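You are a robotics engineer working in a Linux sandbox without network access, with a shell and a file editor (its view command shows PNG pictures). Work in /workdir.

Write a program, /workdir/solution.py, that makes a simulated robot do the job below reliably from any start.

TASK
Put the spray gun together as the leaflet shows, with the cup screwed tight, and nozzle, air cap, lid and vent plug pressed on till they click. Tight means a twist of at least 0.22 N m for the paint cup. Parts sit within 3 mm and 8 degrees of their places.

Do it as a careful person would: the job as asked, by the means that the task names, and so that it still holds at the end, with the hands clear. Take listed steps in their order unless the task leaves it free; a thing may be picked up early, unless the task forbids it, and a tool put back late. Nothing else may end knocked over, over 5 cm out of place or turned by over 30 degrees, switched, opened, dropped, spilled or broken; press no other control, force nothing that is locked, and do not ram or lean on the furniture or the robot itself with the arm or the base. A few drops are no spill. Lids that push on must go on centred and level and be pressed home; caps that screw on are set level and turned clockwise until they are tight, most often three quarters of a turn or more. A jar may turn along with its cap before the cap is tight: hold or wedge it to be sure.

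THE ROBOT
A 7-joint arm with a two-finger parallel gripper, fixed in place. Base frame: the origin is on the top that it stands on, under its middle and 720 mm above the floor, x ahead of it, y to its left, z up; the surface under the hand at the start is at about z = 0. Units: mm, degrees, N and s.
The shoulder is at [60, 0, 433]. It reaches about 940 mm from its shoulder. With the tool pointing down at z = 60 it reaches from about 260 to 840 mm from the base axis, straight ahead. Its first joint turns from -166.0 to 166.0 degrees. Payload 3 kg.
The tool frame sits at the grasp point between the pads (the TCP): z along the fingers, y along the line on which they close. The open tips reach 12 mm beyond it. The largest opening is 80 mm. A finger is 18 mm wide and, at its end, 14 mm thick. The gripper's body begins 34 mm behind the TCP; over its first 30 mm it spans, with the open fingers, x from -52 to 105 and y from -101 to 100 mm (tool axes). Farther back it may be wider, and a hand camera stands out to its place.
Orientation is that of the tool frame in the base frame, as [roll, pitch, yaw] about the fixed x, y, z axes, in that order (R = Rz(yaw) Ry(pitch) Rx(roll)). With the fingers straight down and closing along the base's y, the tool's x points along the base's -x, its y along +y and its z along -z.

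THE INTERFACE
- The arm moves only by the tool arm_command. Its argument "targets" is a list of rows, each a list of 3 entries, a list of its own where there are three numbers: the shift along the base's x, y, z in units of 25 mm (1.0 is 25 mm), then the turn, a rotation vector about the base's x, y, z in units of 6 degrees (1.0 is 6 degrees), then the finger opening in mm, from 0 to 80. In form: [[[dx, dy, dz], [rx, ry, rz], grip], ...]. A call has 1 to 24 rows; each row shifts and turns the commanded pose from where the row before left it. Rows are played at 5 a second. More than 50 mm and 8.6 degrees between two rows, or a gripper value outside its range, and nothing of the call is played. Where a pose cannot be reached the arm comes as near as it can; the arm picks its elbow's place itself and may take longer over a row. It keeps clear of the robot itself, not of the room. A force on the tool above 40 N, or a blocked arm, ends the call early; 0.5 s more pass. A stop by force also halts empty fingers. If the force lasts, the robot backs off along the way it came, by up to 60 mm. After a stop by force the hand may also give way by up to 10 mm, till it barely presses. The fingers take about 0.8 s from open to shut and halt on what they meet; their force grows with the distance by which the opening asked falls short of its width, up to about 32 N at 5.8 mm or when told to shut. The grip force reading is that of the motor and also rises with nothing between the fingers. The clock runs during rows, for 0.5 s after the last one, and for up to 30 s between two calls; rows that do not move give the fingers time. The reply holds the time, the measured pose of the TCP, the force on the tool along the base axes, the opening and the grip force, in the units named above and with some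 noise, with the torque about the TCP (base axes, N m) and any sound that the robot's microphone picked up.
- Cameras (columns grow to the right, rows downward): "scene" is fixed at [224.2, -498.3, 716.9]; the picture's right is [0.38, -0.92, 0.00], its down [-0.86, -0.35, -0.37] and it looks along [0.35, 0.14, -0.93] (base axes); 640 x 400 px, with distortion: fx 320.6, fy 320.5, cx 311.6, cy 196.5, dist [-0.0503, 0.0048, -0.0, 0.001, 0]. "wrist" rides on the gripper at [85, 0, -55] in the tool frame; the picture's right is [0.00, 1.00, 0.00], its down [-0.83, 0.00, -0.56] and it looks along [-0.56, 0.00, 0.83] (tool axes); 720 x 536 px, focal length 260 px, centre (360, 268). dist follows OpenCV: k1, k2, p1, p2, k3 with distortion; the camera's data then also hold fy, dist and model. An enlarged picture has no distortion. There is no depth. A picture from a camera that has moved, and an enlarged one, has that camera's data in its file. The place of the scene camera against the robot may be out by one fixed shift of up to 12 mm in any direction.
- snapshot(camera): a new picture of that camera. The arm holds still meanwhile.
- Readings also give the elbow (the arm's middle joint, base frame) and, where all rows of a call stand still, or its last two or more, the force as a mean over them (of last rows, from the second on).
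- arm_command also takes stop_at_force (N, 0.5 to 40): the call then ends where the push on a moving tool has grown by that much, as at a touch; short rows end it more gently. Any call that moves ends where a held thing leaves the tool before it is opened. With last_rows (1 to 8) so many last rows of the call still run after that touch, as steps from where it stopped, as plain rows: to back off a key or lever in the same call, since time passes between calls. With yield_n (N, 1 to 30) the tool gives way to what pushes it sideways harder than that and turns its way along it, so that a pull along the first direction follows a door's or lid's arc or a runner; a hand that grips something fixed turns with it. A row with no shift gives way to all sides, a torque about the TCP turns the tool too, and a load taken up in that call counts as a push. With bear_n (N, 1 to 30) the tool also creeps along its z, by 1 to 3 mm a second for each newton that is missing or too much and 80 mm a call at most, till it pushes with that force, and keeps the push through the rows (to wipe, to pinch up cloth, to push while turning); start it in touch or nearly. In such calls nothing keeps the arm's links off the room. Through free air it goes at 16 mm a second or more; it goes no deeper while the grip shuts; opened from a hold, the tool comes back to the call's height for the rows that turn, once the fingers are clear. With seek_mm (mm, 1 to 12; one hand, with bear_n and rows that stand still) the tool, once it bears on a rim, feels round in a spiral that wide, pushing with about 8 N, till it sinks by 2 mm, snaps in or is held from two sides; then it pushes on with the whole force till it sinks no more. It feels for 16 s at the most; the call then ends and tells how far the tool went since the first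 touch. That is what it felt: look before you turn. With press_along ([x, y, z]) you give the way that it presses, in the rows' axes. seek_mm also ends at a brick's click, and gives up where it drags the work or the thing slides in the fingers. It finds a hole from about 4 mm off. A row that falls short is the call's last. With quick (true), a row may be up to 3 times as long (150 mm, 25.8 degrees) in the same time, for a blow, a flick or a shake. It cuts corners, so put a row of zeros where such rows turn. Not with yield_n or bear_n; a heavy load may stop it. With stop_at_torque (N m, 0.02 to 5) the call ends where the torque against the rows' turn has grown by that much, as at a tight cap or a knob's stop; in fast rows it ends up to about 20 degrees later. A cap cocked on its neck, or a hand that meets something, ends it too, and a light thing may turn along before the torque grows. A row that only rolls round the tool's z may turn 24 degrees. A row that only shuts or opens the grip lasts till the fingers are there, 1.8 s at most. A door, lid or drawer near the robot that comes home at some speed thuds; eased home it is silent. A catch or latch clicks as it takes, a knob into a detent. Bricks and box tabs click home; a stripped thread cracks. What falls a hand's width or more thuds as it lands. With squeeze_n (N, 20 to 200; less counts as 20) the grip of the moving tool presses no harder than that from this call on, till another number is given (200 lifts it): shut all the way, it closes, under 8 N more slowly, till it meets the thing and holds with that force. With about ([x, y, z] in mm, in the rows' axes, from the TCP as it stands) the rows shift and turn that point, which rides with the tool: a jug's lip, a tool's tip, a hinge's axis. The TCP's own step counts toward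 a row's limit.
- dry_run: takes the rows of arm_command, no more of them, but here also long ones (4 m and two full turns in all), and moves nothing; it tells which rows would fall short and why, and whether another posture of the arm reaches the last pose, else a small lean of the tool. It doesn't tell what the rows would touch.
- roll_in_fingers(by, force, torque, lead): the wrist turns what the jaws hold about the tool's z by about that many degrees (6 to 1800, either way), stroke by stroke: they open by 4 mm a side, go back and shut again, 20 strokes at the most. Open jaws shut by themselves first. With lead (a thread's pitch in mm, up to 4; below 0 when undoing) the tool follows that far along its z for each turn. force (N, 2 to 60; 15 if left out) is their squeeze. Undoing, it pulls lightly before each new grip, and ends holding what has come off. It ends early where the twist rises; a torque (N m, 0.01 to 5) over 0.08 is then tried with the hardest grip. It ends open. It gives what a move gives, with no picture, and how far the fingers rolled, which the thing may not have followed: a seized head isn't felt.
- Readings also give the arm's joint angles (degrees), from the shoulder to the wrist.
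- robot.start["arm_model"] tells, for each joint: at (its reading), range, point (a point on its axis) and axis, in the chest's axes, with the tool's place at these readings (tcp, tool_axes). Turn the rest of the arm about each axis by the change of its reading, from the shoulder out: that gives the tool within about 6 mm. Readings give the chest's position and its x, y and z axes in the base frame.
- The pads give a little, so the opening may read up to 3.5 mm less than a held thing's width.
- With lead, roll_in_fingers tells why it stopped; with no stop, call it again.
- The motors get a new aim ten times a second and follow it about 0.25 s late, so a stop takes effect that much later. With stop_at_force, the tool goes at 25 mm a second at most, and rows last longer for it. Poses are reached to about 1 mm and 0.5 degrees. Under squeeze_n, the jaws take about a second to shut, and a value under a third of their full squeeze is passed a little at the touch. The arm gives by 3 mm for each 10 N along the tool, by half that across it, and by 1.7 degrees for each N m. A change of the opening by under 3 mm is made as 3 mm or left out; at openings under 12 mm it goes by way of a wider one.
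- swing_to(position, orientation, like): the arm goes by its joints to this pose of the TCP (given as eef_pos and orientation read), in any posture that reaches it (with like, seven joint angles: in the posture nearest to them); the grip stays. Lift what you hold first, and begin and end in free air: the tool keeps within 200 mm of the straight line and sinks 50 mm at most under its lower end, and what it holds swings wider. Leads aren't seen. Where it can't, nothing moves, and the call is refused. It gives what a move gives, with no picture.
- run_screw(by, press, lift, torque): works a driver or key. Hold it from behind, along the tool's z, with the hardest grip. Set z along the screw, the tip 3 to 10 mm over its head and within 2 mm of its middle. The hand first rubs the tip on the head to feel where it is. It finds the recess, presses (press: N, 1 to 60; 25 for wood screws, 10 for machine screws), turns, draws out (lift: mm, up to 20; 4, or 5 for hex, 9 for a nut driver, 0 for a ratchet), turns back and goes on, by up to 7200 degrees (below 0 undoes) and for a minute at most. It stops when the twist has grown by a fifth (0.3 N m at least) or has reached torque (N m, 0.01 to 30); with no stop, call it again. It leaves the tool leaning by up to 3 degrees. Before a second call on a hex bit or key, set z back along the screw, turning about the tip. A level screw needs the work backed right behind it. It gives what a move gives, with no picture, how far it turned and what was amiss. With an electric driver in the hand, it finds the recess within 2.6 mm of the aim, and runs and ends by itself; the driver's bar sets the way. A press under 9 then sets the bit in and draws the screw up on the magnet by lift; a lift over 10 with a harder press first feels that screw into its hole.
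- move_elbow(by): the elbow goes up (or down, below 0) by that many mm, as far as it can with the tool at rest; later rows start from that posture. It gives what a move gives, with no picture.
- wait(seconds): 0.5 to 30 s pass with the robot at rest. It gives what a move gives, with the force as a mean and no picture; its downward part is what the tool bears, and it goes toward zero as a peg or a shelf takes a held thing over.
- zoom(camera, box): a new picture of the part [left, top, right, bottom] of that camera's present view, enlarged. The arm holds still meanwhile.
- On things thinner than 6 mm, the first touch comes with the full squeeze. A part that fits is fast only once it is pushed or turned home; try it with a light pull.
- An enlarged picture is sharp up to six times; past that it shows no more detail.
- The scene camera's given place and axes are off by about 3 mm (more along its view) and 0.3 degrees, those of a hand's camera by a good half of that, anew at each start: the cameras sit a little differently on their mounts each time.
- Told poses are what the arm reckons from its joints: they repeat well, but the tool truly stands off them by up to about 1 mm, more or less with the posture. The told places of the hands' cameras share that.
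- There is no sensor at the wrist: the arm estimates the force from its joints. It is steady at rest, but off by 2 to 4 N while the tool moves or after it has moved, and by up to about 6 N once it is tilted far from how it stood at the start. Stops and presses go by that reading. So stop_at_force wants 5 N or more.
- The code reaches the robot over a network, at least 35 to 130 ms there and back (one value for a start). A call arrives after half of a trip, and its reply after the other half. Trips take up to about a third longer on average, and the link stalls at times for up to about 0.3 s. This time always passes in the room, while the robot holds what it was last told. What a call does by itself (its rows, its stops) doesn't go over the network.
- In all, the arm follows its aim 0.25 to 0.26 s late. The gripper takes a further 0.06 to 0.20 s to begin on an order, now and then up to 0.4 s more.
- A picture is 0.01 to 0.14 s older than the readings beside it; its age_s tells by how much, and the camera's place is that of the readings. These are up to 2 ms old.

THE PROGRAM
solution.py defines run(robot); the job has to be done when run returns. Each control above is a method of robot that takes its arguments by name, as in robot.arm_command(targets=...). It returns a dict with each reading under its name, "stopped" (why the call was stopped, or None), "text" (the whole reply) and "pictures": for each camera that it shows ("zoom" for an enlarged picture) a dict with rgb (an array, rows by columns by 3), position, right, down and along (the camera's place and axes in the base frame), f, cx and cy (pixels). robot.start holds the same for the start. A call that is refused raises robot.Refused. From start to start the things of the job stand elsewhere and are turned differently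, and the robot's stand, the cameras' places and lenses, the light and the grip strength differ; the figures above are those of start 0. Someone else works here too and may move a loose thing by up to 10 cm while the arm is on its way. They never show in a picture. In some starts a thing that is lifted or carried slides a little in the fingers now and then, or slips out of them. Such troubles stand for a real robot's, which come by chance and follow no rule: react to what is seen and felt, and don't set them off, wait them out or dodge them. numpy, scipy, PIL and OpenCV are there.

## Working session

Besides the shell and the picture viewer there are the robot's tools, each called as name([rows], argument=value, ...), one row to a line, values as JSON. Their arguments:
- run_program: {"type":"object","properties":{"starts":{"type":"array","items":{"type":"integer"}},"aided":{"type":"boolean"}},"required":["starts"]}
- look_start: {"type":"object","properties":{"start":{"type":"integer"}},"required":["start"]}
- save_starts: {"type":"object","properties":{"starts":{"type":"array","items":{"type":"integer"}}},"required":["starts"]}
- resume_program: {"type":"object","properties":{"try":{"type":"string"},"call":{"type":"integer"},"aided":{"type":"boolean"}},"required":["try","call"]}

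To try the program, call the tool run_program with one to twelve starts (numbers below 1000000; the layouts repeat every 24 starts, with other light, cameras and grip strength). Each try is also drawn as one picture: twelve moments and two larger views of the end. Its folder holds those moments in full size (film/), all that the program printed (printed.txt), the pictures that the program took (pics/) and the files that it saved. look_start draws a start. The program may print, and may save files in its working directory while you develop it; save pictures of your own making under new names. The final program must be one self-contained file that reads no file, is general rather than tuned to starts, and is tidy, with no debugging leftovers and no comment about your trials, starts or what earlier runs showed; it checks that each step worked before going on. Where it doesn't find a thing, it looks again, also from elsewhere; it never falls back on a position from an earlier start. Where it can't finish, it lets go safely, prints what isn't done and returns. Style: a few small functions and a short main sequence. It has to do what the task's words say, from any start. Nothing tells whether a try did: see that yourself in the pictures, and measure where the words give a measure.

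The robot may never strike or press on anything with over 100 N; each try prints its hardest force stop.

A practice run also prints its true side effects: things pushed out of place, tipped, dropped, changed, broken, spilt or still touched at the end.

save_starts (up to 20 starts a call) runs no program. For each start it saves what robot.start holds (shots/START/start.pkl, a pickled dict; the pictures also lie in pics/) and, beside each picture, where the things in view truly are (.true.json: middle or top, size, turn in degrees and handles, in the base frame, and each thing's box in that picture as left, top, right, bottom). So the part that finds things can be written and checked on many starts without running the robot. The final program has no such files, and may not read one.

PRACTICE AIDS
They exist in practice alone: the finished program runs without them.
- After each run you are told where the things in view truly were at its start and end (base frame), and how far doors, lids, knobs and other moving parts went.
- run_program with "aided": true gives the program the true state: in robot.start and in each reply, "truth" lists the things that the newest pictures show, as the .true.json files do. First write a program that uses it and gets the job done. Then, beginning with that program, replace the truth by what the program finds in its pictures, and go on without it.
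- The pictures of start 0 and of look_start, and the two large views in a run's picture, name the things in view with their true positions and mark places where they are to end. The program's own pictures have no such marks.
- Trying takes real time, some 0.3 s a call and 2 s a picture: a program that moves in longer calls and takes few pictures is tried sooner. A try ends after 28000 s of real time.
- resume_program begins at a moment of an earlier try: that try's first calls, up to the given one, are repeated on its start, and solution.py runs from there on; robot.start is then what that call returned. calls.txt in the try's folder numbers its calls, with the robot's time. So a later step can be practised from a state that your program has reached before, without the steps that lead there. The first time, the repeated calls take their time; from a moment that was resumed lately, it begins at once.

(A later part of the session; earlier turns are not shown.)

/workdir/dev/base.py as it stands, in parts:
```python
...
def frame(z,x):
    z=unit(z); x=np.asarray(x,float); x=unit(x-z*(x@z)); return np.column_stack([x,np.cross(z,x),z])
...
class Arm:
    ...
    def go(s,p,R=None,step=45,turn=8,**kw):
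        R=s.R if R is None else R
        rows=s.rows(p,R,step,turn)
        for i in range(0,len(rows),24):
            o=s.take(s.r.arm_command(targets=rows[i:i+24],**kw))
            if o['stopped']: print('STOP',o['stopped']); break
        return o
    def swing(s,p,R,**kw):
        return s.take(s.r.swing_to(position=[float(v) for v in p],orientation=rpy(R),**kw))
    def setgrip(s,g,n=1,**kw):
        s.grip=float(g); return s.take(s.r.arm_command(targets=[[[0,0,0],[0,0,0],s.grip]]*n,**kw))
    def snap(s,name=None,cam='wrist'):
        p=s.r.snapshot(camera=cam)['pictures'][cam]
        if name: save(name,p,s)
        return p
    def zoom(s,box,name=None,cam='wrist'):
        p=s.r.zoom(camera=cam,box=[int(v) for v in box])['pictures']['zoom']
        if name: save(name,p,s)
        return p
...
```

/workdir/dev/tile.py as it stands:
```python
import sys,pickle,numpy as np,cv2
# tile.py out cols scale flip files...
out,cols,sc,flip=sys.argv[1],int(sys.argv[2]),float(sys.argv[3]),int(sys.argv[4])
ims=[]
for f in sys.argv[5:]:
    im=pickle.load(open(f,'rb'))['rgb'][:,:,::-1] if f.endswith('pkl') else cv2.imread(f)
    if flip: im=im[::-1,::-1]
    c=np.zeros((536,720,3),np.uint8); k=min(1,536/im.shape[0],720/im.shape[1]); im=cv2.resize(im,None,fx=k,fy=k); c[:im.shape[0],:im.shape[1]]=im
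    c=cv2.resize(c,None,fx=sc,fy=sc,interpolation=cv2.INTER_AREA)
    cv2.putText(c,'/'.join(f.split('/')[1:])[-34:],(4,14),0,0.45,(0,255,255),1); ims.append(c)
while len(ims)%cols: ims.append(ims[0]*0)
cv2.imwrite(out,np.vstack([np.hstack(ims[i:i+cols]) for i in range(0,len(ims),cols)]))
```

View /workdir/tmp/a.png

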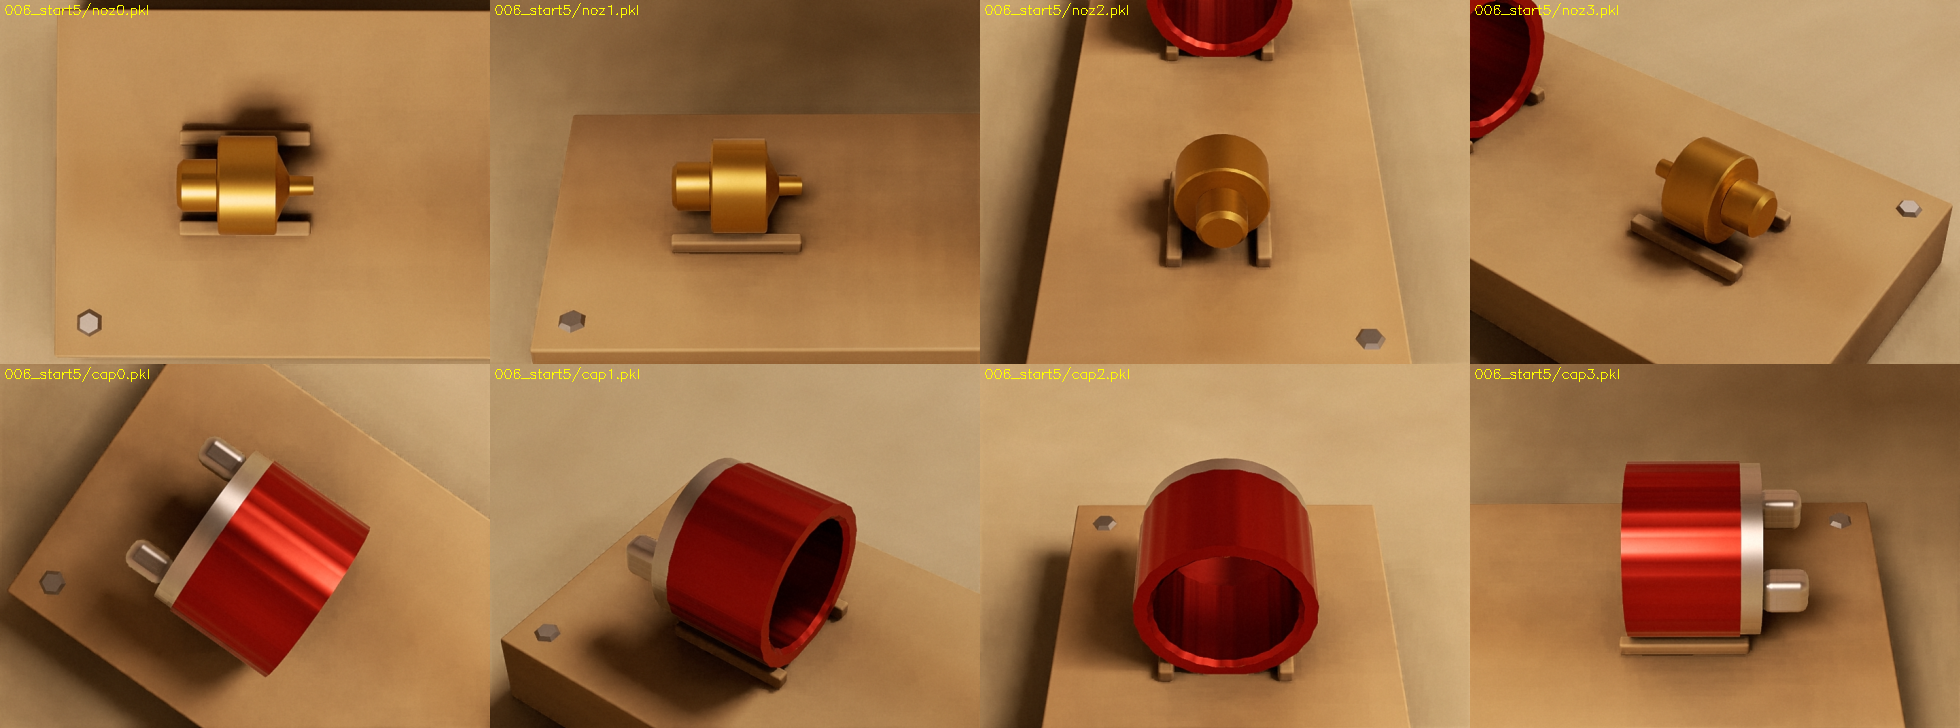

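View /workdir/tmp/b.png

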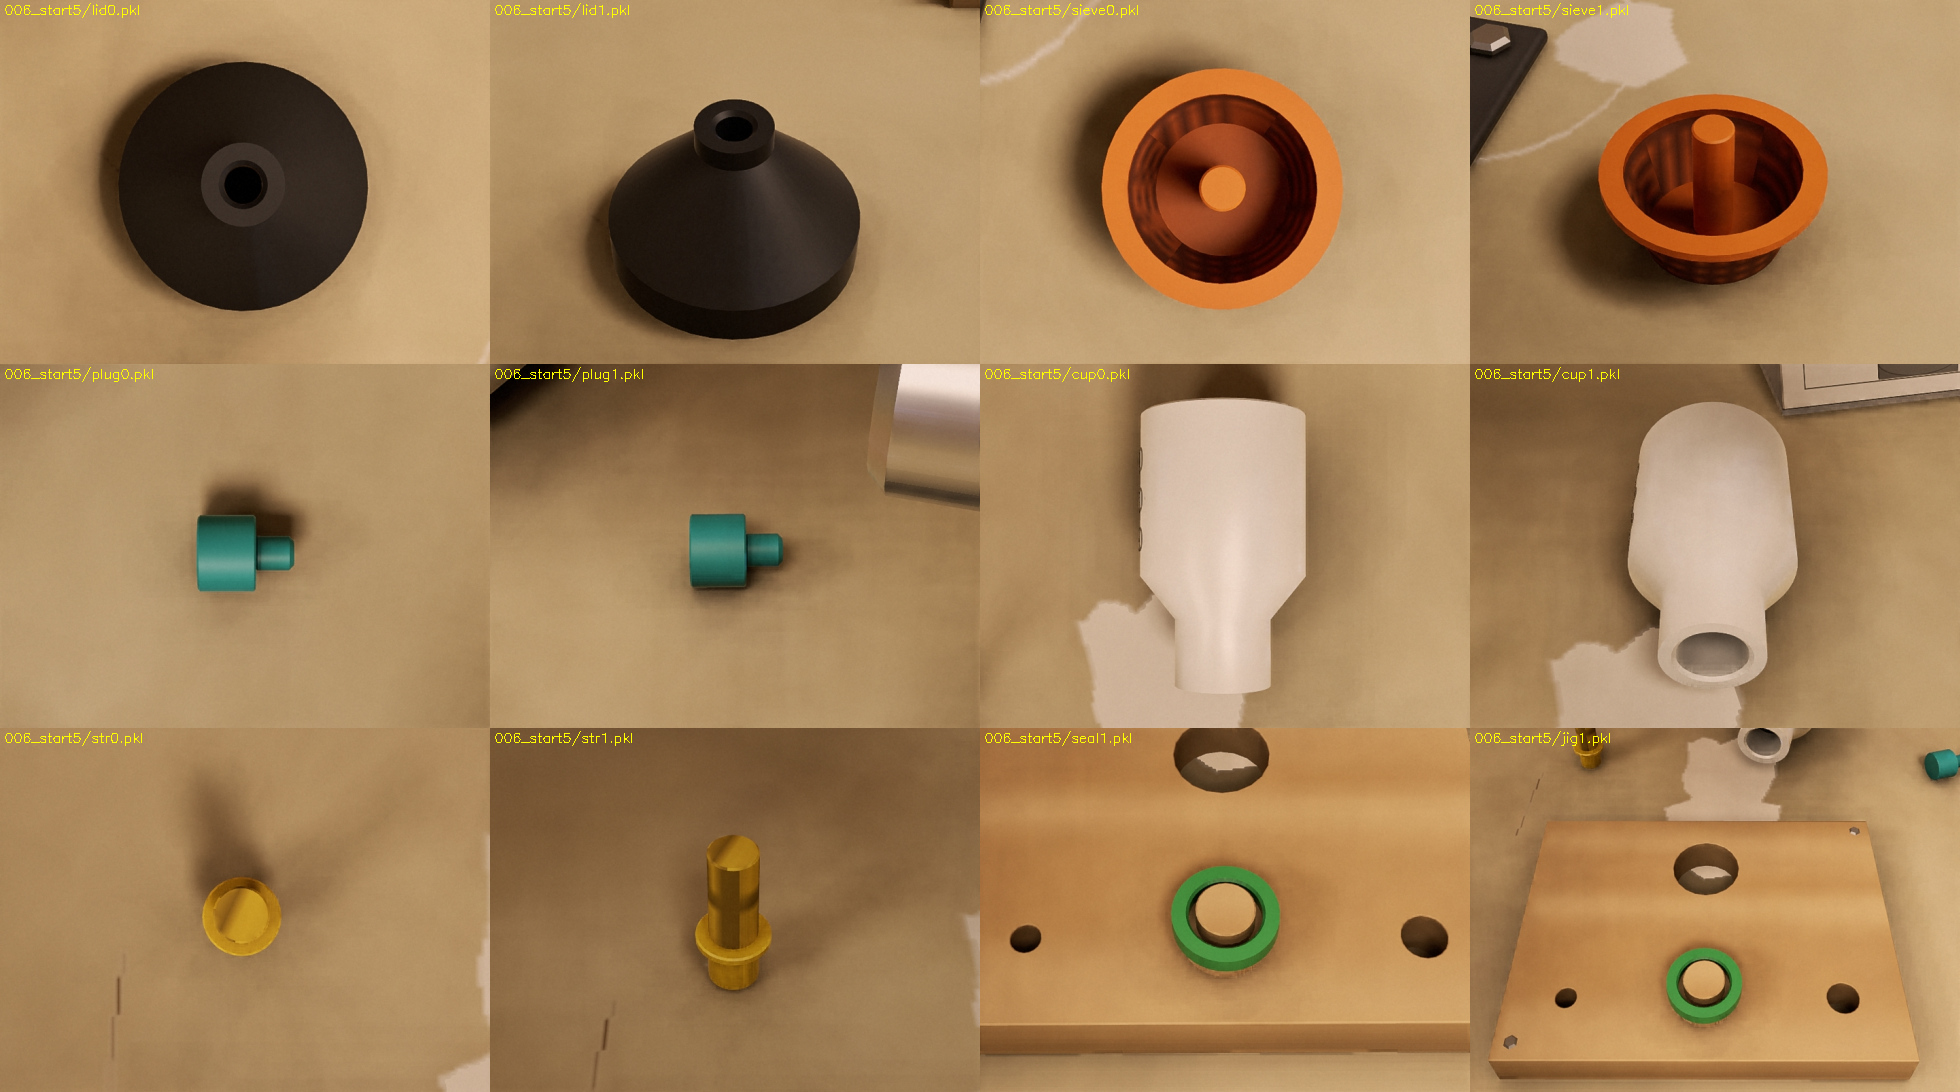

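```bash
cd /workdir; python3 -c "
import cv2,numpy as np
im=np.vstack([cv2.imread(f'tmp/scene{i}.png') for i in (1,2,3)])
cv2.imwrite('tmp/a.png',cv2.resize(im,None,fx=0.8,fy=0.8,interpolation=cv2.INTER_AREA))"
python3 - <<'E'
import pickle
for i in range(24):
    s=pickle.load(open(f'/workdir/shots/{i}/start.pkl','rb')); print(i,s['chest position'],s['joint angles'],s['arm_model']['range'] if i<2 else '')
E
```

```text
0 [0.0, 0.1, 433.0] [4.5, -24.0, -40.3, 139.8, -17.7, 60.2, -24.3] [[-164.0, 164.0], [-99.0, 99.0], [-164.0, 164.0], [6.0, 174.0], [-164.0, 164.0], [-33.0, 179.0], [-209.0, 119.0]]
1 [0.1, 0.1, 432.9] [42.1, -9.6, 3.3, 132.3, 0.6, 57.3, 45.0] [[-164.0, 164.0], [-99.0, 99.0], [-164.0, 164.0], [6.0, 174.0], [-164.0, 164.0], [-33.0, 179.0], [-209.0, 119.0]]
2 [-0.2, 0.0, 433.2] [39.0, -8.2, 3.1, 130.3, 0.6, 58.0, 41.7] 
3 [-0.0, -0.0, 432.9] [-10.3, -28.7, -1.0, 148.9, -0.6, 59.9, -10.9] 
4 [-0.0, 0.0, 433.0] [14.0, -16.6, -43.1, 146.7, -15.7, 46.6, -17.4] 
5 [0.1, -0.0, 433.0] [-0.7, -21.2, 0.3, 143.7, 0.1, 57.4, -0.5] 
6 [-0.0, -0.1, 432.9] [46.9, -11.5, 3.3, 144.2, 0.9, 47.2, 49.5] 
7 [0.1, 0.1, 433.0] [67.8, 6.0, 1.7, 129.0, -0.3, 45.0, 69.7] 
8 [0.0, 0.1, 433.1] [107.2, -3.6, 9.9, 138.1, 0.9, 45.5, 116.6] 
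9 [0.0, 0.0, 433.0] [70.6, -3.0, 2.3, 134.6, 0.2, 48.4, 72.8] 
10 [0.0, 0.0, 433.2] [-14.4, -26.9, -25.3, 146.6, -13.1, 58.6, -30.3] 
11 [0.0, -0.1, 432.9] [49.5, -17.8, -12.5, 141.7, -4.5, 55.8, 40.2] 
12 [-0.0, 0.1, 432.8] [70.4, -16.2, 1.8, 142.4, 0.6, 53.8, 71.8] 
13 [-0.0, 0.0, 433.0] [2.0, -5.9, -6.6, 131.1, -0.8, 54.7, -4.1] 
14 [0.0, 0.0, 432.9] [47.3, -19.6, 1.7, 140.9, 0.7, 58.7, 48.5] 
15 [0.1, -0.0, 433.0] [49.9, -21.5, 2.9, 156.9, 1.5, 44.6, 51.5] 
16 [-0.3, 0.2, 432.8] [14.8, -18.6, 1.7, 143.6, 0.6, 55.0, 16.0] 
17 [0.1, -0.1, 432.8] [-83.4, -12.1, -1.3, 144.8, -0.4, 47.3, -84.4] 
18 [0.1, 0.1, 432.9] [-6.8, -19.9, 0.1, 151.0, 0.1, 48.9, -6.8] 
19 [0.1, -0.1, 433.1] [71.6, -29.6, 1.3, 156.3, 0.8, 53.3, 72.2] 
20 [-0.2, 0.0, 433.0] [6.7, -15.8, -26.5, 146.9, -9.4, 47.7, -12.5] 
21 [-0.0, -0.0, 432.9] [69.9, -25.3, 1.3, 158.3, 0.8, 47.0, 70.7] 
22 [0.0, -0.1, 433.1] [55.5, -21.8, 2.5, 153.8, 1.2, 48.0, 56.9] 
23 [0.0, 0.1, 433.0] [17.7, -30.5, -5.8, 150.4, -3.3, 60.0, 14.5] 
```

View /workdir/tmp/a.png

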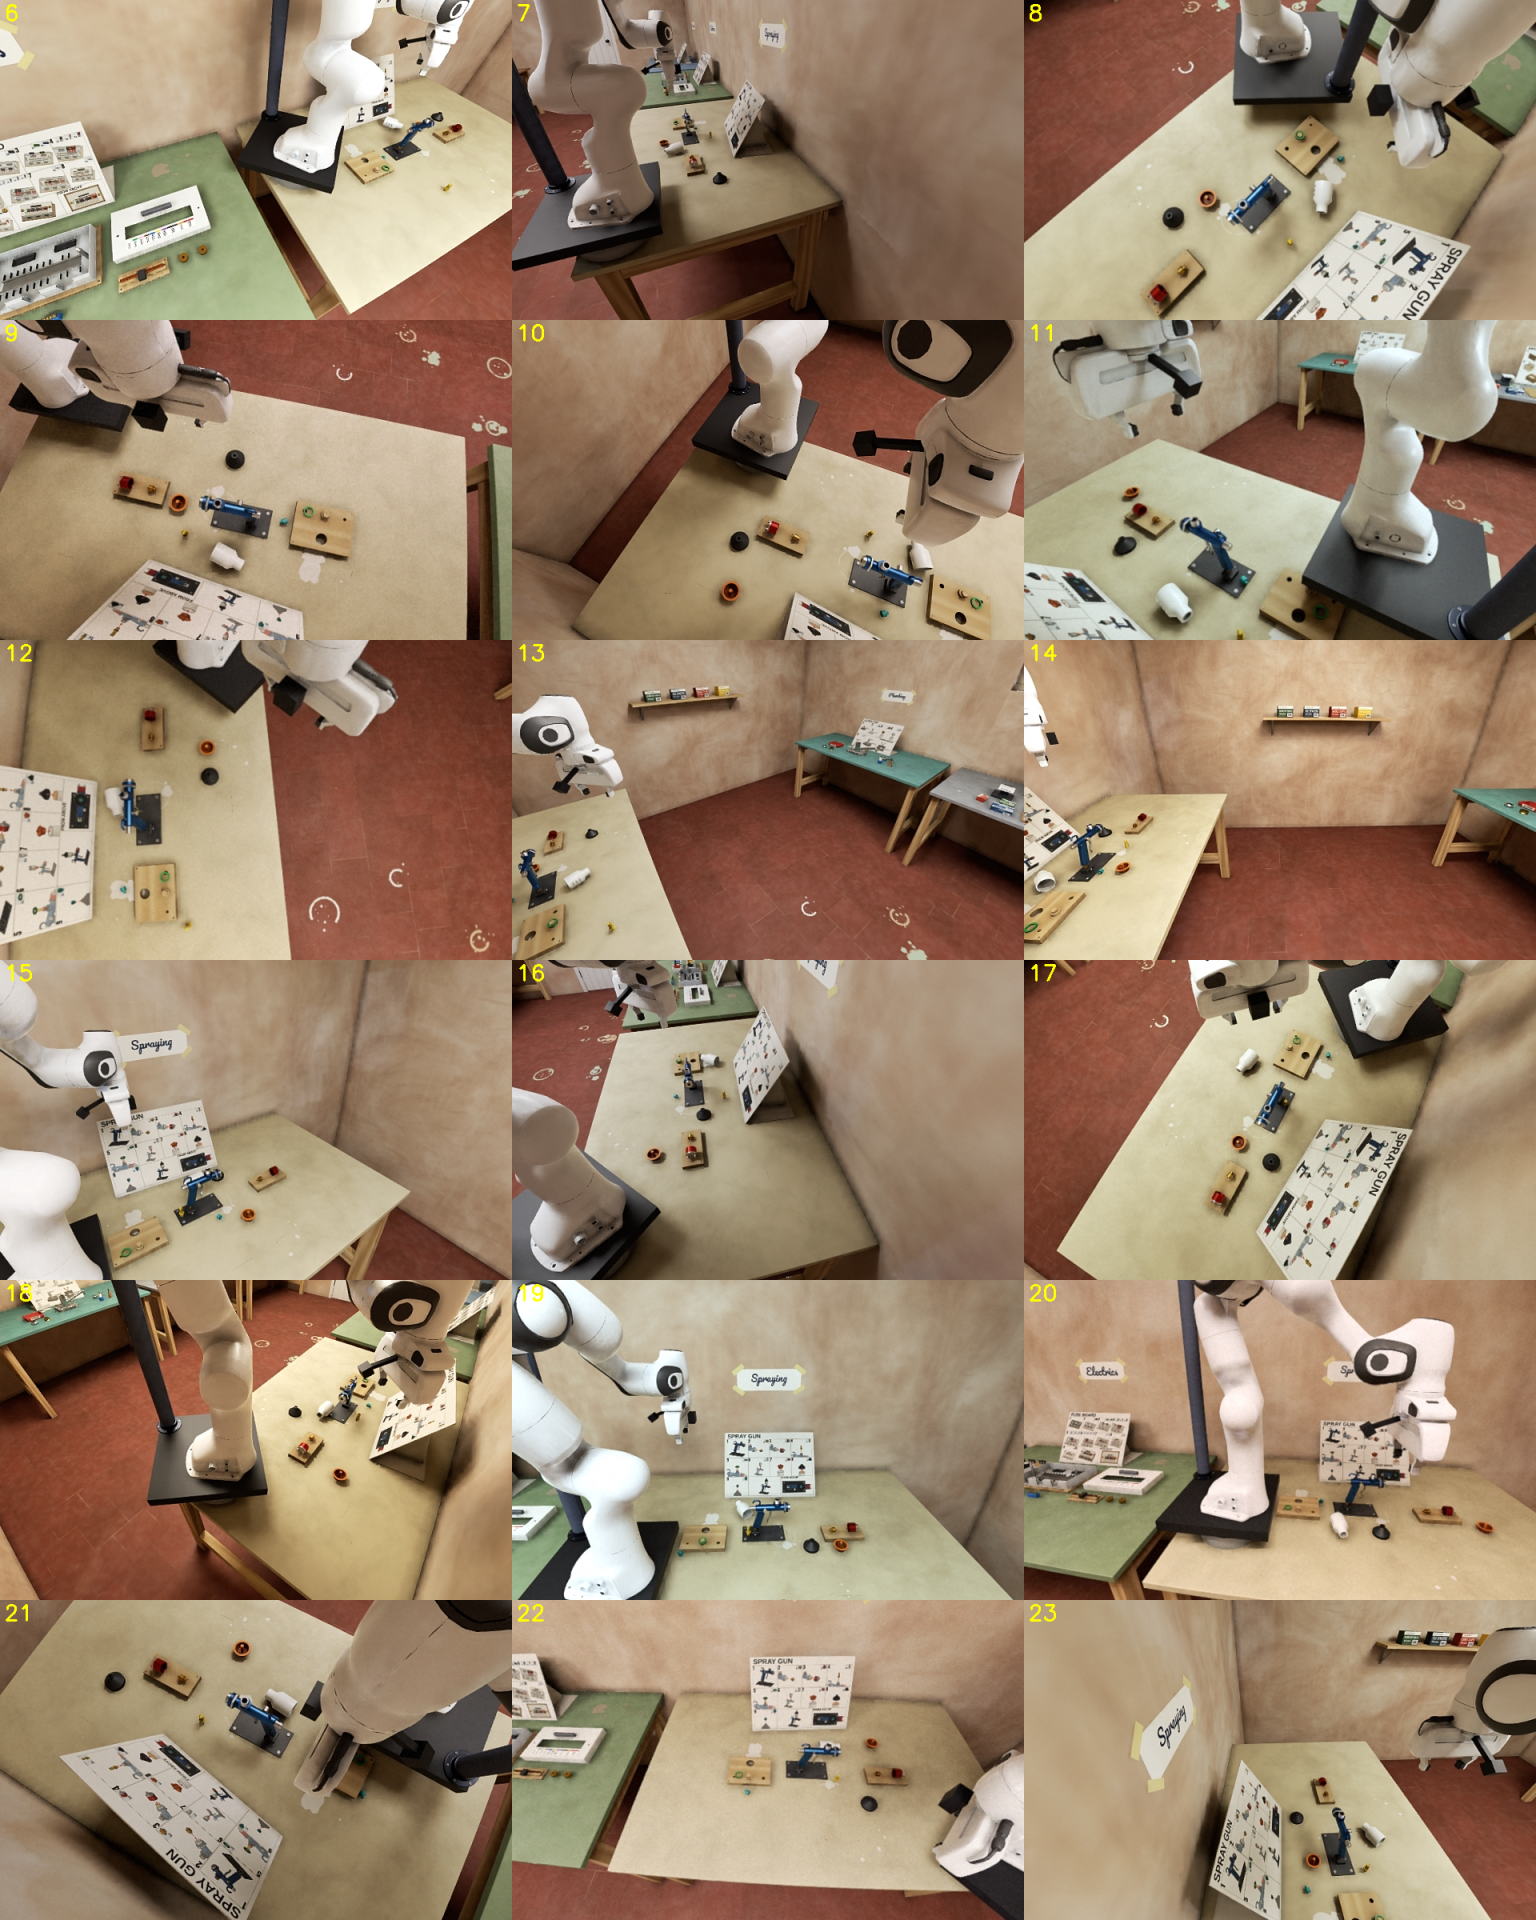

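```bash
cd /workdir; cat > dev/kin.py <<'E'
SHOULDER=np.array([60.,0,433])
LIMITS=np.radians([[-164,164],[-99,99],[-164,164],[6,174],[-164,164],[-33,179],[-209,119]])
def _turn(F,axis,q):
    i,j=[(1,2),(2,0),(0,1)][axis]
    c,s=np.cos(q)[...,None],np.sin(q)[...,None]; G=F.copy()
    G[...,i]=c*F[...,i]+s*F[...,j]; G[...,j]=c*F[...,j]-s*F[...,i]
    return G
def fk(q):
    q=np.asarray(q,float); F=np.broadcast_to(np.eye(3),q.shape[:-1]+(3,3)).copy()
    F3=_turn(_turn(_turn(F,2,q[...,0]),1,q[...,1]),2,q[...,2])
    E=SHOULDER+F3@[82.5,0,316]
    F4=_turn(F3,1,q[...,3]); W=E+F4@[-82.5,0,384]
    F5=_turn(F4,2,q[...,4]); F6=_turn(F5,1,q[...,5])
    R=_turn(F6,2,q[...,6])
    P=W+F6@[-88.,0,207]
    return P,R,dict(F3=F3,E=E,F4=F4,W=W,F5=F5,F6=F6)
E
cat dev/base.py dev/kin.py > tmp/t.py; cat >> tmp/t.py <<'E'
np.set_printoptions(precision=2,suppress=True,linewidth=200)
for i in range(24):
    s=pickle.load(open(f'/workdir/shots/{i}/start.pkl','rb'))
    P,R,L=fk(np.radians(s['arm_model']['at']))
    Rt=Rot.from_euler('xyz',s['orientation'],degrees=True).as_matrix()
    w=s['pictures']['wrist']
    print(i,P-s['eef_pos'],Rot.from_matrix(R@Rt.T).as_rotvec(degrees=True),L['E']-s['elbow'],'cam',Rt.T@(w['position']-s['eef_pos']),(Rt.T@w['along']*100),(Rt.T@w['right']*100))
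E
python3 tmp/t.py
```

```text
0 [-0.09 -0.29  0.01] [-0.02 -0.    0.03] [-0.14  0.19  0.22] cam [ 84.9  -0.8 -55. ] [-56.33   0.15  82.63] [  0.21 100.    -0.04]
1 [-0.18 -0.19  0.15] [ 0.02 -0.02 -0.02] [ 0.01 -0.6   0.51] cam [ 84.8  -0.8 -55. ] [-56.31   0.14  82.64] [  0.18 100.    -0.06]
2 [-0.01 -0.03  0.13] [-0.   -0.05 -0.02] [-0.49  0.59 -0.49] cam [ 84.3    0.15 -55.05] [-56.34  -0.09  82.62] [ -0.1  100.     0.04]
3 [ 0.02  0.1  -0.02] [-0.01  0.02 -0.02] [ 0.41 -0.18 -0.07] cam [ 84.3  -0.2 -55. ] [-56.12  -0.09  82.77] [  0.19 100.     0.25]
4 [-0.14 -0.32  0.1 ] [ 0.01  0.   -0.02] [-0.23  0.38 -0.18] cam [ 85.4   0.2 -54.6] [-56.16   0.11  82.74] [  0.1  100.    -0.06]
5 [ 0.11 -0.17 -0.1 ] [-0.02 -0.03  0.02] [ 0.38 -0.    0.33] cam [ 85.6  -0.1 -54.9] [-56.17   0.06  82.74] [  0.09 100.    -0.01]
6 [0.19 0.02 0.01] [-0.03 -0.02 -0.05] [-0.16  0.41  0.07] cam [ 84.9  -0.3 -55. ] [-56.29   0.02  82.65] [  0.02 100.    -0.02]
7 [-0.2   0.12  0.06] [ 0.02 -0.01  0.01] [ 0.17  0.3  -0.13] cam [ 84.4  -0.3 -54.9] [-56.11  -0.02  82.77] [  0.05 100.     0.05]
8 [ 0.13 -0.2   0.03] [-0.04 -0.01 -0.02] [ 0.08 -0.4   0.14] cam [ 85.8  -0.8 -54.9] [-56.24   0.05  82.69] [  0.08 100.    -0.  ]
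9 [-0.12  0.03 -0.07] [ 0.03 -0.01  0.02] [-0.46  0.1   0.02] cam [ 85.8  -0.2 -54.9] [-56.26   0.08  82.67] [  0.04 100.    -0.08]
10 [ 0.01 -0.01  0.12] [-0.01 -0.    0.01] [ 0.42 -0.13 -0.19] cam [ 84.7  -0.6 -55.2] [-56.16   0.17  82.74] [  0.14 100.    -0.12]
11 [-0.21 -0.01  0.09] [-0.01  0.04  0.01] [-0.54  0.06 -0.5 ] cam [ 84.7   -0.75 -55.2 ] [-56.12  -0.    82.76] [  0.02 100.     0.02]
12 [-0.06  0.21 -0.1 ] [ 0.03 -0.04  0.01] [0.39 0.09 0.55] cam [ 85.2  -0.6 -54.7] [-56.23   0.16  82.7 ] [  0.13 100.    -0.11]
13 [-0.17 -0.37 -0.05] [-0.01 -0.03 -0.07] [ 0.38  0.31 -0.24] cam [ 84.5   -0.15 -54.9 ] [-56.32  -0.18  82.63] [ -0.15 100.     0.1 ]
14 [-0.01 -0.22  0.21] [ 0.   -0.    0.03] [-0.26 -0.35  0.24] cam [ 84.5  -0.3 -55.1] [-56.31   0.11  82.64] [  0.07 100.    -0.08]
15 [-0.09  0.21  0.09] [ 0.03 -0.   -0.02] [-0.33 -0.45  0.22] cam [ 85.   -0.4 -55. ] [-56.2   -0.06  82.71] [ -0.04 100.     0.04]
16 [-0.04  0.15  0.01] [-0.   -0.03  0.02] [-0.59  0.5  -0.1 ] cam [ 85.1  -0.3 -54.9] [-56.19   0.07  82.73] [  0.06 100.    -0.04]
17 [-0.07 -0.03 -0.06] [ 0.05  0.02 -0.02] [-0.18 -0.31  0.27] cam [ 84.7   0.1 -54.9] [-56.18   0.03  82.73] [  0.02 100.    -0.01]
18 [ 0.05 -0.07 -0.04] [ 0.04  0.02 -0.02] [ 0.02 -0.36  0.19] cam [ 85.7   -0.4  -54.95] [-56.28  -0.01  82.66] [ -0.17 100.    -0.1 ]
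19 [-0.09 -0.03  0.02] [0.   0.02 0.03] [-0.44  0.43 -0.43] cam [ 84.6   0.1 -55. ] [-56.29   0.02  82.66] [ -0.02 100.    -0.05]
20 [-0.   -0.06  0.02] [-0.03 -0.01 -0.03] [ 0.34 -0.36  0.25] cam [ 85.1  -0.9 -55. ] [-56.2   -0.16  82.72] [ -0.07 100.     0.14]
21 [-0.16  0.03 -0.21] [ 0.05  0.   -0.02] [ 0.5  -0.25 -0.08] cam [ 84.7   -0.25 -54.9 ] [-56.1   -0.06  82.79] [ -0.16 100.    -0.03]
22 [0.01 0.04 0.17] [-0.01  0.   -0.  ] [0.05 0.27 0.01] cam [ 84.7   0.6 -55.1] [-56.22   0.03  82.71] [  0.14 100.     0.06]
23 [ 0.14  0.11 -0.1 ] [-0.05  0.01  0.01] [ 0.2  -0.26 -0.25] cam [ 84.2   -0.25 -55.  ] [-56.13   0.04  82.76] [ -0.06 100.    -0.1 ]
```

```bash
cd /workdir; cat >> dev/kin.py <<'E'
def ik(P,R,q7=None):
    """all postures for a pose, sampled over the last joint"""
    if q7 is None: q7=np.radians(np.arange(-207,118,3.))
    F6=_turn(np.broadcast_to(R,q7.shape+(3,3)).copy(),2,-q7)
    v=P-F6@[-88.,0,207]-SHOULDER
    la,lb=np.hypot(82.5,316),np.hypot(82.5,384)
    with np.errstate(invalid='ignore'):
        q4=np.arctan2(82.5,316)+np.arctan2(82.5,384)+np.arccos(((v*v).sum(-1)-la*la-lb*lb)/(2*la*lb))
        vx=82.5*np.cos(q4)-316*np.sin(q4)-82.5; vz=82.5*np.sin(q4)+316*np.cos(q4)+384
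        v6=np.einsum('nij,ni->nj',F6,v)
        a5=np.arcsin(-v6[:,1]/vx)
    out=[]
    for q5 in (a5,np.pi-a5):
        q6=np.arctan2(vx*np.cos(q5),vz)-np.arctan2(v6[:,0],v6[:,2])
        F3=_turn(_turn(_turn(F6,1,-q6),2,-q5),1,-q4)
        for s in (1,-1):
            out.append(np.stack([np.arctan2(s*F3[:,1,2],s*F3[:,0,2]),s*np.arccos(np.clip(F3[:,2,2],-1,1)),np.arctan2(s*F3[:,2,1],-s*F3[:,2,0]),q4,q5,q6,q7],-1))
    q=np.concatenate(out); q=q[np.isfinite(q).all(1)]
    mid=LIMITS.mean(1); q=(q-mid+np.pi)%(2*np.pi)-np.pi+mid
    return q[((q>LIMITS[:,0])&(q<LIMITS[:,1])).all(1)]
E
cat dev/base.py dev/kin.py > solution.py; cat >> solution.py <<'E'
np.set_printoptions(precision=1,suppress=True,linewidth=200)
def run(robot):
    a=Arm(robot)
    a.snap('f80'); a.zoom([180,310,300,400],'f80l'); a.zoom([420,310,540,400],'f80r'); a.zoom([60,300,660,536],'f80all')
    for g in (40,14,0):
        a.setgrip(g,3); print(a.o['gripper_width'],a.o['grasp_force']); a.zoom([270,300,450,434],f'f{g}')
    a.setgrip(80,3)
    for P,R in [([450,100,300],frame([0,0,-1],[-1,0,0])),([450,-100,320],frame([1,0,-0.2],[0,0,1])),([330,100,100],frame([-.2,0,-1],[0,1,0]))]:
        P=np.array(P,float)
        Q=ik(P,R); print(len(Q),np.abs(fk(Q)[0]-P).max())
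        Q=Q[np.abs(Q[:,0])<1.6]; Q=Q[np.abs(Q[:,4])<1.5] if (np.abs(Q[:,4])<1.5).any() else Q
        for q in Q[[len(Q)//5,len(Q)//2,len(Q)*4//5]]:
            t=a.o['clock']; q0=np.array(a.o['joint angles'])
            try:
                o=a.swing(P,R,like=np.degrees(q).tolist())
            except robot.Refused as e:
                print('refused',np.degrees(q),e); continue
            print('want',np.degrees(q),'got',np.array(o['joint angles']),a.p-P,'t',round(o['clock']-t,1),'maxdq',np.abs(np.degrees(q)-q0).max().round(),o['stopped'])
            o=a.go(a.p+[0,0,-20],step=5); print('   down',np.array(o['joint angles']),a.p-P)
            o=a.setgrip(80,10); print('   still',np.array(o['joint angles']),a.p-P)
            o=a.go(a.p+[0,0,20],step=20); print('   up',np.array(o['joint angles']),a.p-P)
    print(o['text'])
    print(robot.dry_run(targets=[[[-8,0,-2],[0,0,0],80]])['text'])
E
```

```text
(no output)
```

run_program(starts=[4])

```text
start 4: the program ran to its end; ended at 72 s after 45 calls; force stops 0; side effects: none; picture: runs/007_start4/film.png
truly, at the start (base frame, mm): paint strainer middle [873.0, -251.0, 19.0], turned -112.0 degrees; cup seal middle [777.0, -171.0, 21.0], turned 176.0 degrees; cup sieve middle [325.0, -265.0, 16.0], turned 149.0 degrees; fluid nozzle middle [337.0, -177.0, 28.0], turned -90.0 degrees; air cap middle [261.0, -178.0, 35.0], turned 0.0 degrees; paint cup middle [865.0, 58.0, 24.0], turned -95.0 degrees; cup lid middle [573.0, -68.0, 18.0], turned -37.0 degrees; vent plug middle [580.0, -264.0, 8.0], turned 64.0 degrees; spray gun leaflet middle [550.0, -489.0, 133.0], turned 177.0 degrees
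truly, at the end (base frame, mm): paint strainer middle [873.0, -251.0, 19.0], turned -112.0 degrees; cup seal middle [777.0, -171.0, 21.0], turned 176.0 degrees; cup sieve middle [325.0, -265.0, 16.0], turned 149.0 degrees; fluid nozzle middle [337.0, -177.0, 28.0], turned -90.0 degrees; air cap middle [261.0, -178.0, 35.0], turned 0.0 degrees; paint cup middle [865.0, 58.0, 24.0], turned -95.0 degrees; cup lid middle [573.0, -68.0, 18.0], turned -37.0 degrees; vent plug middle [580.0, -264.0, 8.0], turned 64.0 degrees
-20.9 -56.1 153.4 -26.4  41.6  33.5] [-0.2 -0.2  0.5]
56 4.831690603168681e-13
refused [ 42.8 -58.3 -88.8 165.9 157.3  31.  -48. ] it found no way there; nothing moved
want [ 36.6 -37.2 -72.3 168.8 152.   40.7 -21. ] got [ 34.9 -34.6 -69.5 169.3 151.2  42.3 -17.7] [-0.3  0.5 -0.4] t 5.2 maxdq 178.0 None
   down [ 39.7 -29.7 -74.5 169.5 149.5  47.9 -15.7] [  0.    0.3 -19.5]
   still [ 39.6 -29.7 -74.5 169.5 149.5  47.8 -15.7] [ -0.1   0.2 -19.5]
   up [ 34.4 -34.2 -68.7 169.3 151.3  42.3 -17.3] [-0.4  0.1  0.1]
want [ -5.  -18.1 -19.5 172.  152.6  53.5   6. ] got [ -4.9 -18.2 -19.3 172.  153.1  53.2   5.7] [-0.1  0.4  0.2] t 2.3 maxdq 49.0 None
   down [ -4.6 -12.9 -20.  172.  153.5  58.5   4.9] [  0.2   0.5 -19.3]
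   still [ -4.6 -12.9 -20.  172.  153.5  58.5   4.9] [  0.3   0.5 -19.5]
   up [ -5.  -18.1 -19.5 172.  153.   53.3   5.8] [-0.2 -0.4 -0.3]
84 4.263256414560601e-13
want [ 70.7  25.5 -35.8 158.7  66.5  23.3  60. ] got [ 68.1  24.8 -33.6 158.9  65.   22.   60.8] [ 0.4 -0.3 -0.2] t 3.0 maxdq 86.0 None
   down [ 64.4  29.3 -28.7 156.2  72.   21.5  55.3] [  0.    0.  -20.2]
   still [ 64.5  29.3 -28.8 156.2  72.   21.5  55.3] [  0.    0.1 -20.1]
   up [ 67.5  24.5 -33.1 159.   64.9  21.7  61. ] [ 0.1 -0.2  0.2]
want [ 27.1  18.5  -1.1 163.1  32.   10.   84. ] got [ 27.5  18.6  -1.4 163.2  31.6  10.   84.6] [-0.3 -0.5  0. ] t 2.0 maxdq 40.0 None
   down [ 23.7  23.7   2.7 161.1  34.6   6.6  81.7] [  0.2   0.3 -20.2]
   still [ 23.7  23.7   2.7 161.2  34.6   6.6  81.7] [  0.1   0.2 -20.1]
   up [ 27.7  18.6  -1.5 163.1  32.   10.   84.3] [ 0.   0.2 -0.1]
want [  8.2  18.5   9.6 164.7   2.6   7.8 105. ] got [  9.1  18.4   9.  164.7   2.7   8.  105.4] [-0.3  0.3  0.2] t 1.5 maxdq 29.0 None
   down [ 13.   23.5   7.1 162.9  10.5   4.6  99.4] [  0.    0.2 -20.1]
   still [ 13.   23.5   7.1 162.9  10.5   4.6  99.4] [  0.    0.  -19.9]
   up [ 13.2  18.4   7.1 164.6  10.8   7.9  99.6] [-0.9 -0.2 -0.6]
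clock: 71.4
eef_pos: [329.1, 99.8, 99.4]
orientation: [-168.7, 0.2, 89.8]
ft_force: [0.9, 1.5, -1.1]
wrist_torque: [0.11, 0.18, -0.17]
gripper_width: 80.0
grasp_force: 0.0
joint angles: [13.2, 18.4, 7.1, 164.6, 10.8, 7.9, 99.6]
elbow: [230.9, 49.9, 707.1]
joints allow a turn about the tool's z of: [50.0, -360.0]
chest position: [-0.0, 0.0, 433.0]
chest axes: [[1.0, 0.0, 0.0], [0.0, 1.0, 0.0], [0.0, 0.0, 1.0]]
would fall short: row 1 (row 1: the arm would meet the robot's body; short by 81.0 mm and 0.0 degrees; no clear posture reaches the last pose from here)
```

```bash
cd /workdir; head -32 runs/007_start4/printed.txt; python3 dev/tile.py tmp/a.png 3 0.9 0 runs/007_start4/{f80l,f80r,f80all,f40,f14,f0}.pkl
```

```text
40.0 0.1
14.0 0.1
0.0 31.2
67 5.684341886080801e-13
want [-65.5 -65.8  79.3 148.1  68.1  75.  -33. ] got [-65.4 -65.   79.3 148.   67.5  74.4 -32.7] [ 0.3  0.1 -0.1] t 4.3 maxdq 122.0 None
   down [-66.3 -64.3  82.8 148.6  69.9  71.9 -33.3] [  0.2   0.1 -20.5]
   still [-66.3 -64.3  82.8 148.6  69.9  71.9 -33.3] [  0.2   0.2 -20.3]
   up [-65.3 -65.1  79.3 148.1  67.5  74.4 -32.7] [0.1 0.2 0.2]
want [-23.3 -15.5  39.5 153.9  15.6  39.2   3. ] got [-23.7 -15.5  40.  154.   15.6  39.    3.1] [ 0.2  0.3 -0.1] t 2.2 maxdq 52.0 None
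   down [-24.8 -11.9  41.3 154.8  13.6  34.9   4.7] [  0.3   0.6 -20.5]
   still [-24.8 -11.9  41.3 154.8  13.6  34.9   4.6] [  0.4   0.6 -20.4]
   up [-23.4 -15.6  39.7 154.1  15.7  38.9   3. ] [0.  0.  0.1]
want [ 71.6 -22.8 -60.3 152.9 -29.7  42.8  36. ] got [ 68.4 -21.  -56.9 153.3 -26.8  41.6  33.8] [-0.1  0.4  0.1] t 3.6 maxdq 100.0 None
   down [ 70.4 -17.1 -59.5 154.3 -24.7  37.1  32. ] [ -0.4  -0.2 -19.9]
   still [ 70.4 -17.1 -59.5 154.2 -24.7  37.1  32. ] [ -0.3  -0.4 -19.7]
   up [ 67.5 -20.9 -56.1 153.4 -26.4  41.6  33.5] [-0.2 -0.2  0.5]
56 4.831690603168681e-13
refused [ 42.8 -58.3 -88.8 165.9 157.3  31.  -48. ] it found no way there; nothing moved
want [ 36.6 -37.2 -72.3 168.8 152.   40.7 -21. ] got [ 34.9 -34.6 -69.5 169.3 151.2  42.3 -17.7] [-0.3  0.5 -0.4] t 5.2 maxdq 178.0 None
   down [ 39.7 -29.7 -74.5 169.5 149.5  47.9 -15.7] [  0.    0.3 -19.5]
   still [ 39.6 -29.7 -74.5 169.5 149.5  47.8 -15.7] [ -0.1   0.2 -19.5]
   up [ 34.4 -34.2 -68.7 169.3 151.3  42.3 -17.3] [-0.4  0.1  0.1]
want [ -5.  -18.1 -19.5 172.  152.6  53.5   6. ] got [ -4.9 -18.2 -19.3 172.  153.1  53.2   5.7] [-0.1  0.4  0.2] t 2.3 maxdq 49.0 None
   down [ -4.6 -12.9 -20.  172.  153.5  58.5   4.9] [  0.2   0.5 -19.3]
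   still [ -4.6 -12.9 -20.  172.  153.5  58.5   4.9] [  0.3   0.5 -19.5]
   up [ -5.  -18.1 -19.5 172.  153.   53.3   5.8] [-0.2 -0.4 -0.3]
84 4.263256414560601e-13
want [ 70.7  25.5 -35.8 158.7  66.5  23.3  60. ] got [ 68.1  24.8 -33.6 158.9  65.   22.   60.8] [ 0.4 -0.3 -0.2] t 3.0 maxdq 86.0 None
   down [ 64.4  29.3 -28.7 156.2  72.   21.5  55.3] [  0.    0.  -20.2]
   still [ 64.5  29.3 -28.8 156.2  72.   21.5  55.3] [  0.    0.1 -20.1]
   up [ 67.5  24.5 -33.1 159.   64.9  21.7  61. ] [ 0.1 -0.2  0.2]
want [ 27.1  18.5  -1.1 163.1  32.   10.   84. ] got [ 27.5  18.6  -1.4 163.2  31.6  10.   84.6] [-0.3 -0.5  0. ] t 2.0 maxdq 40.0 None
```

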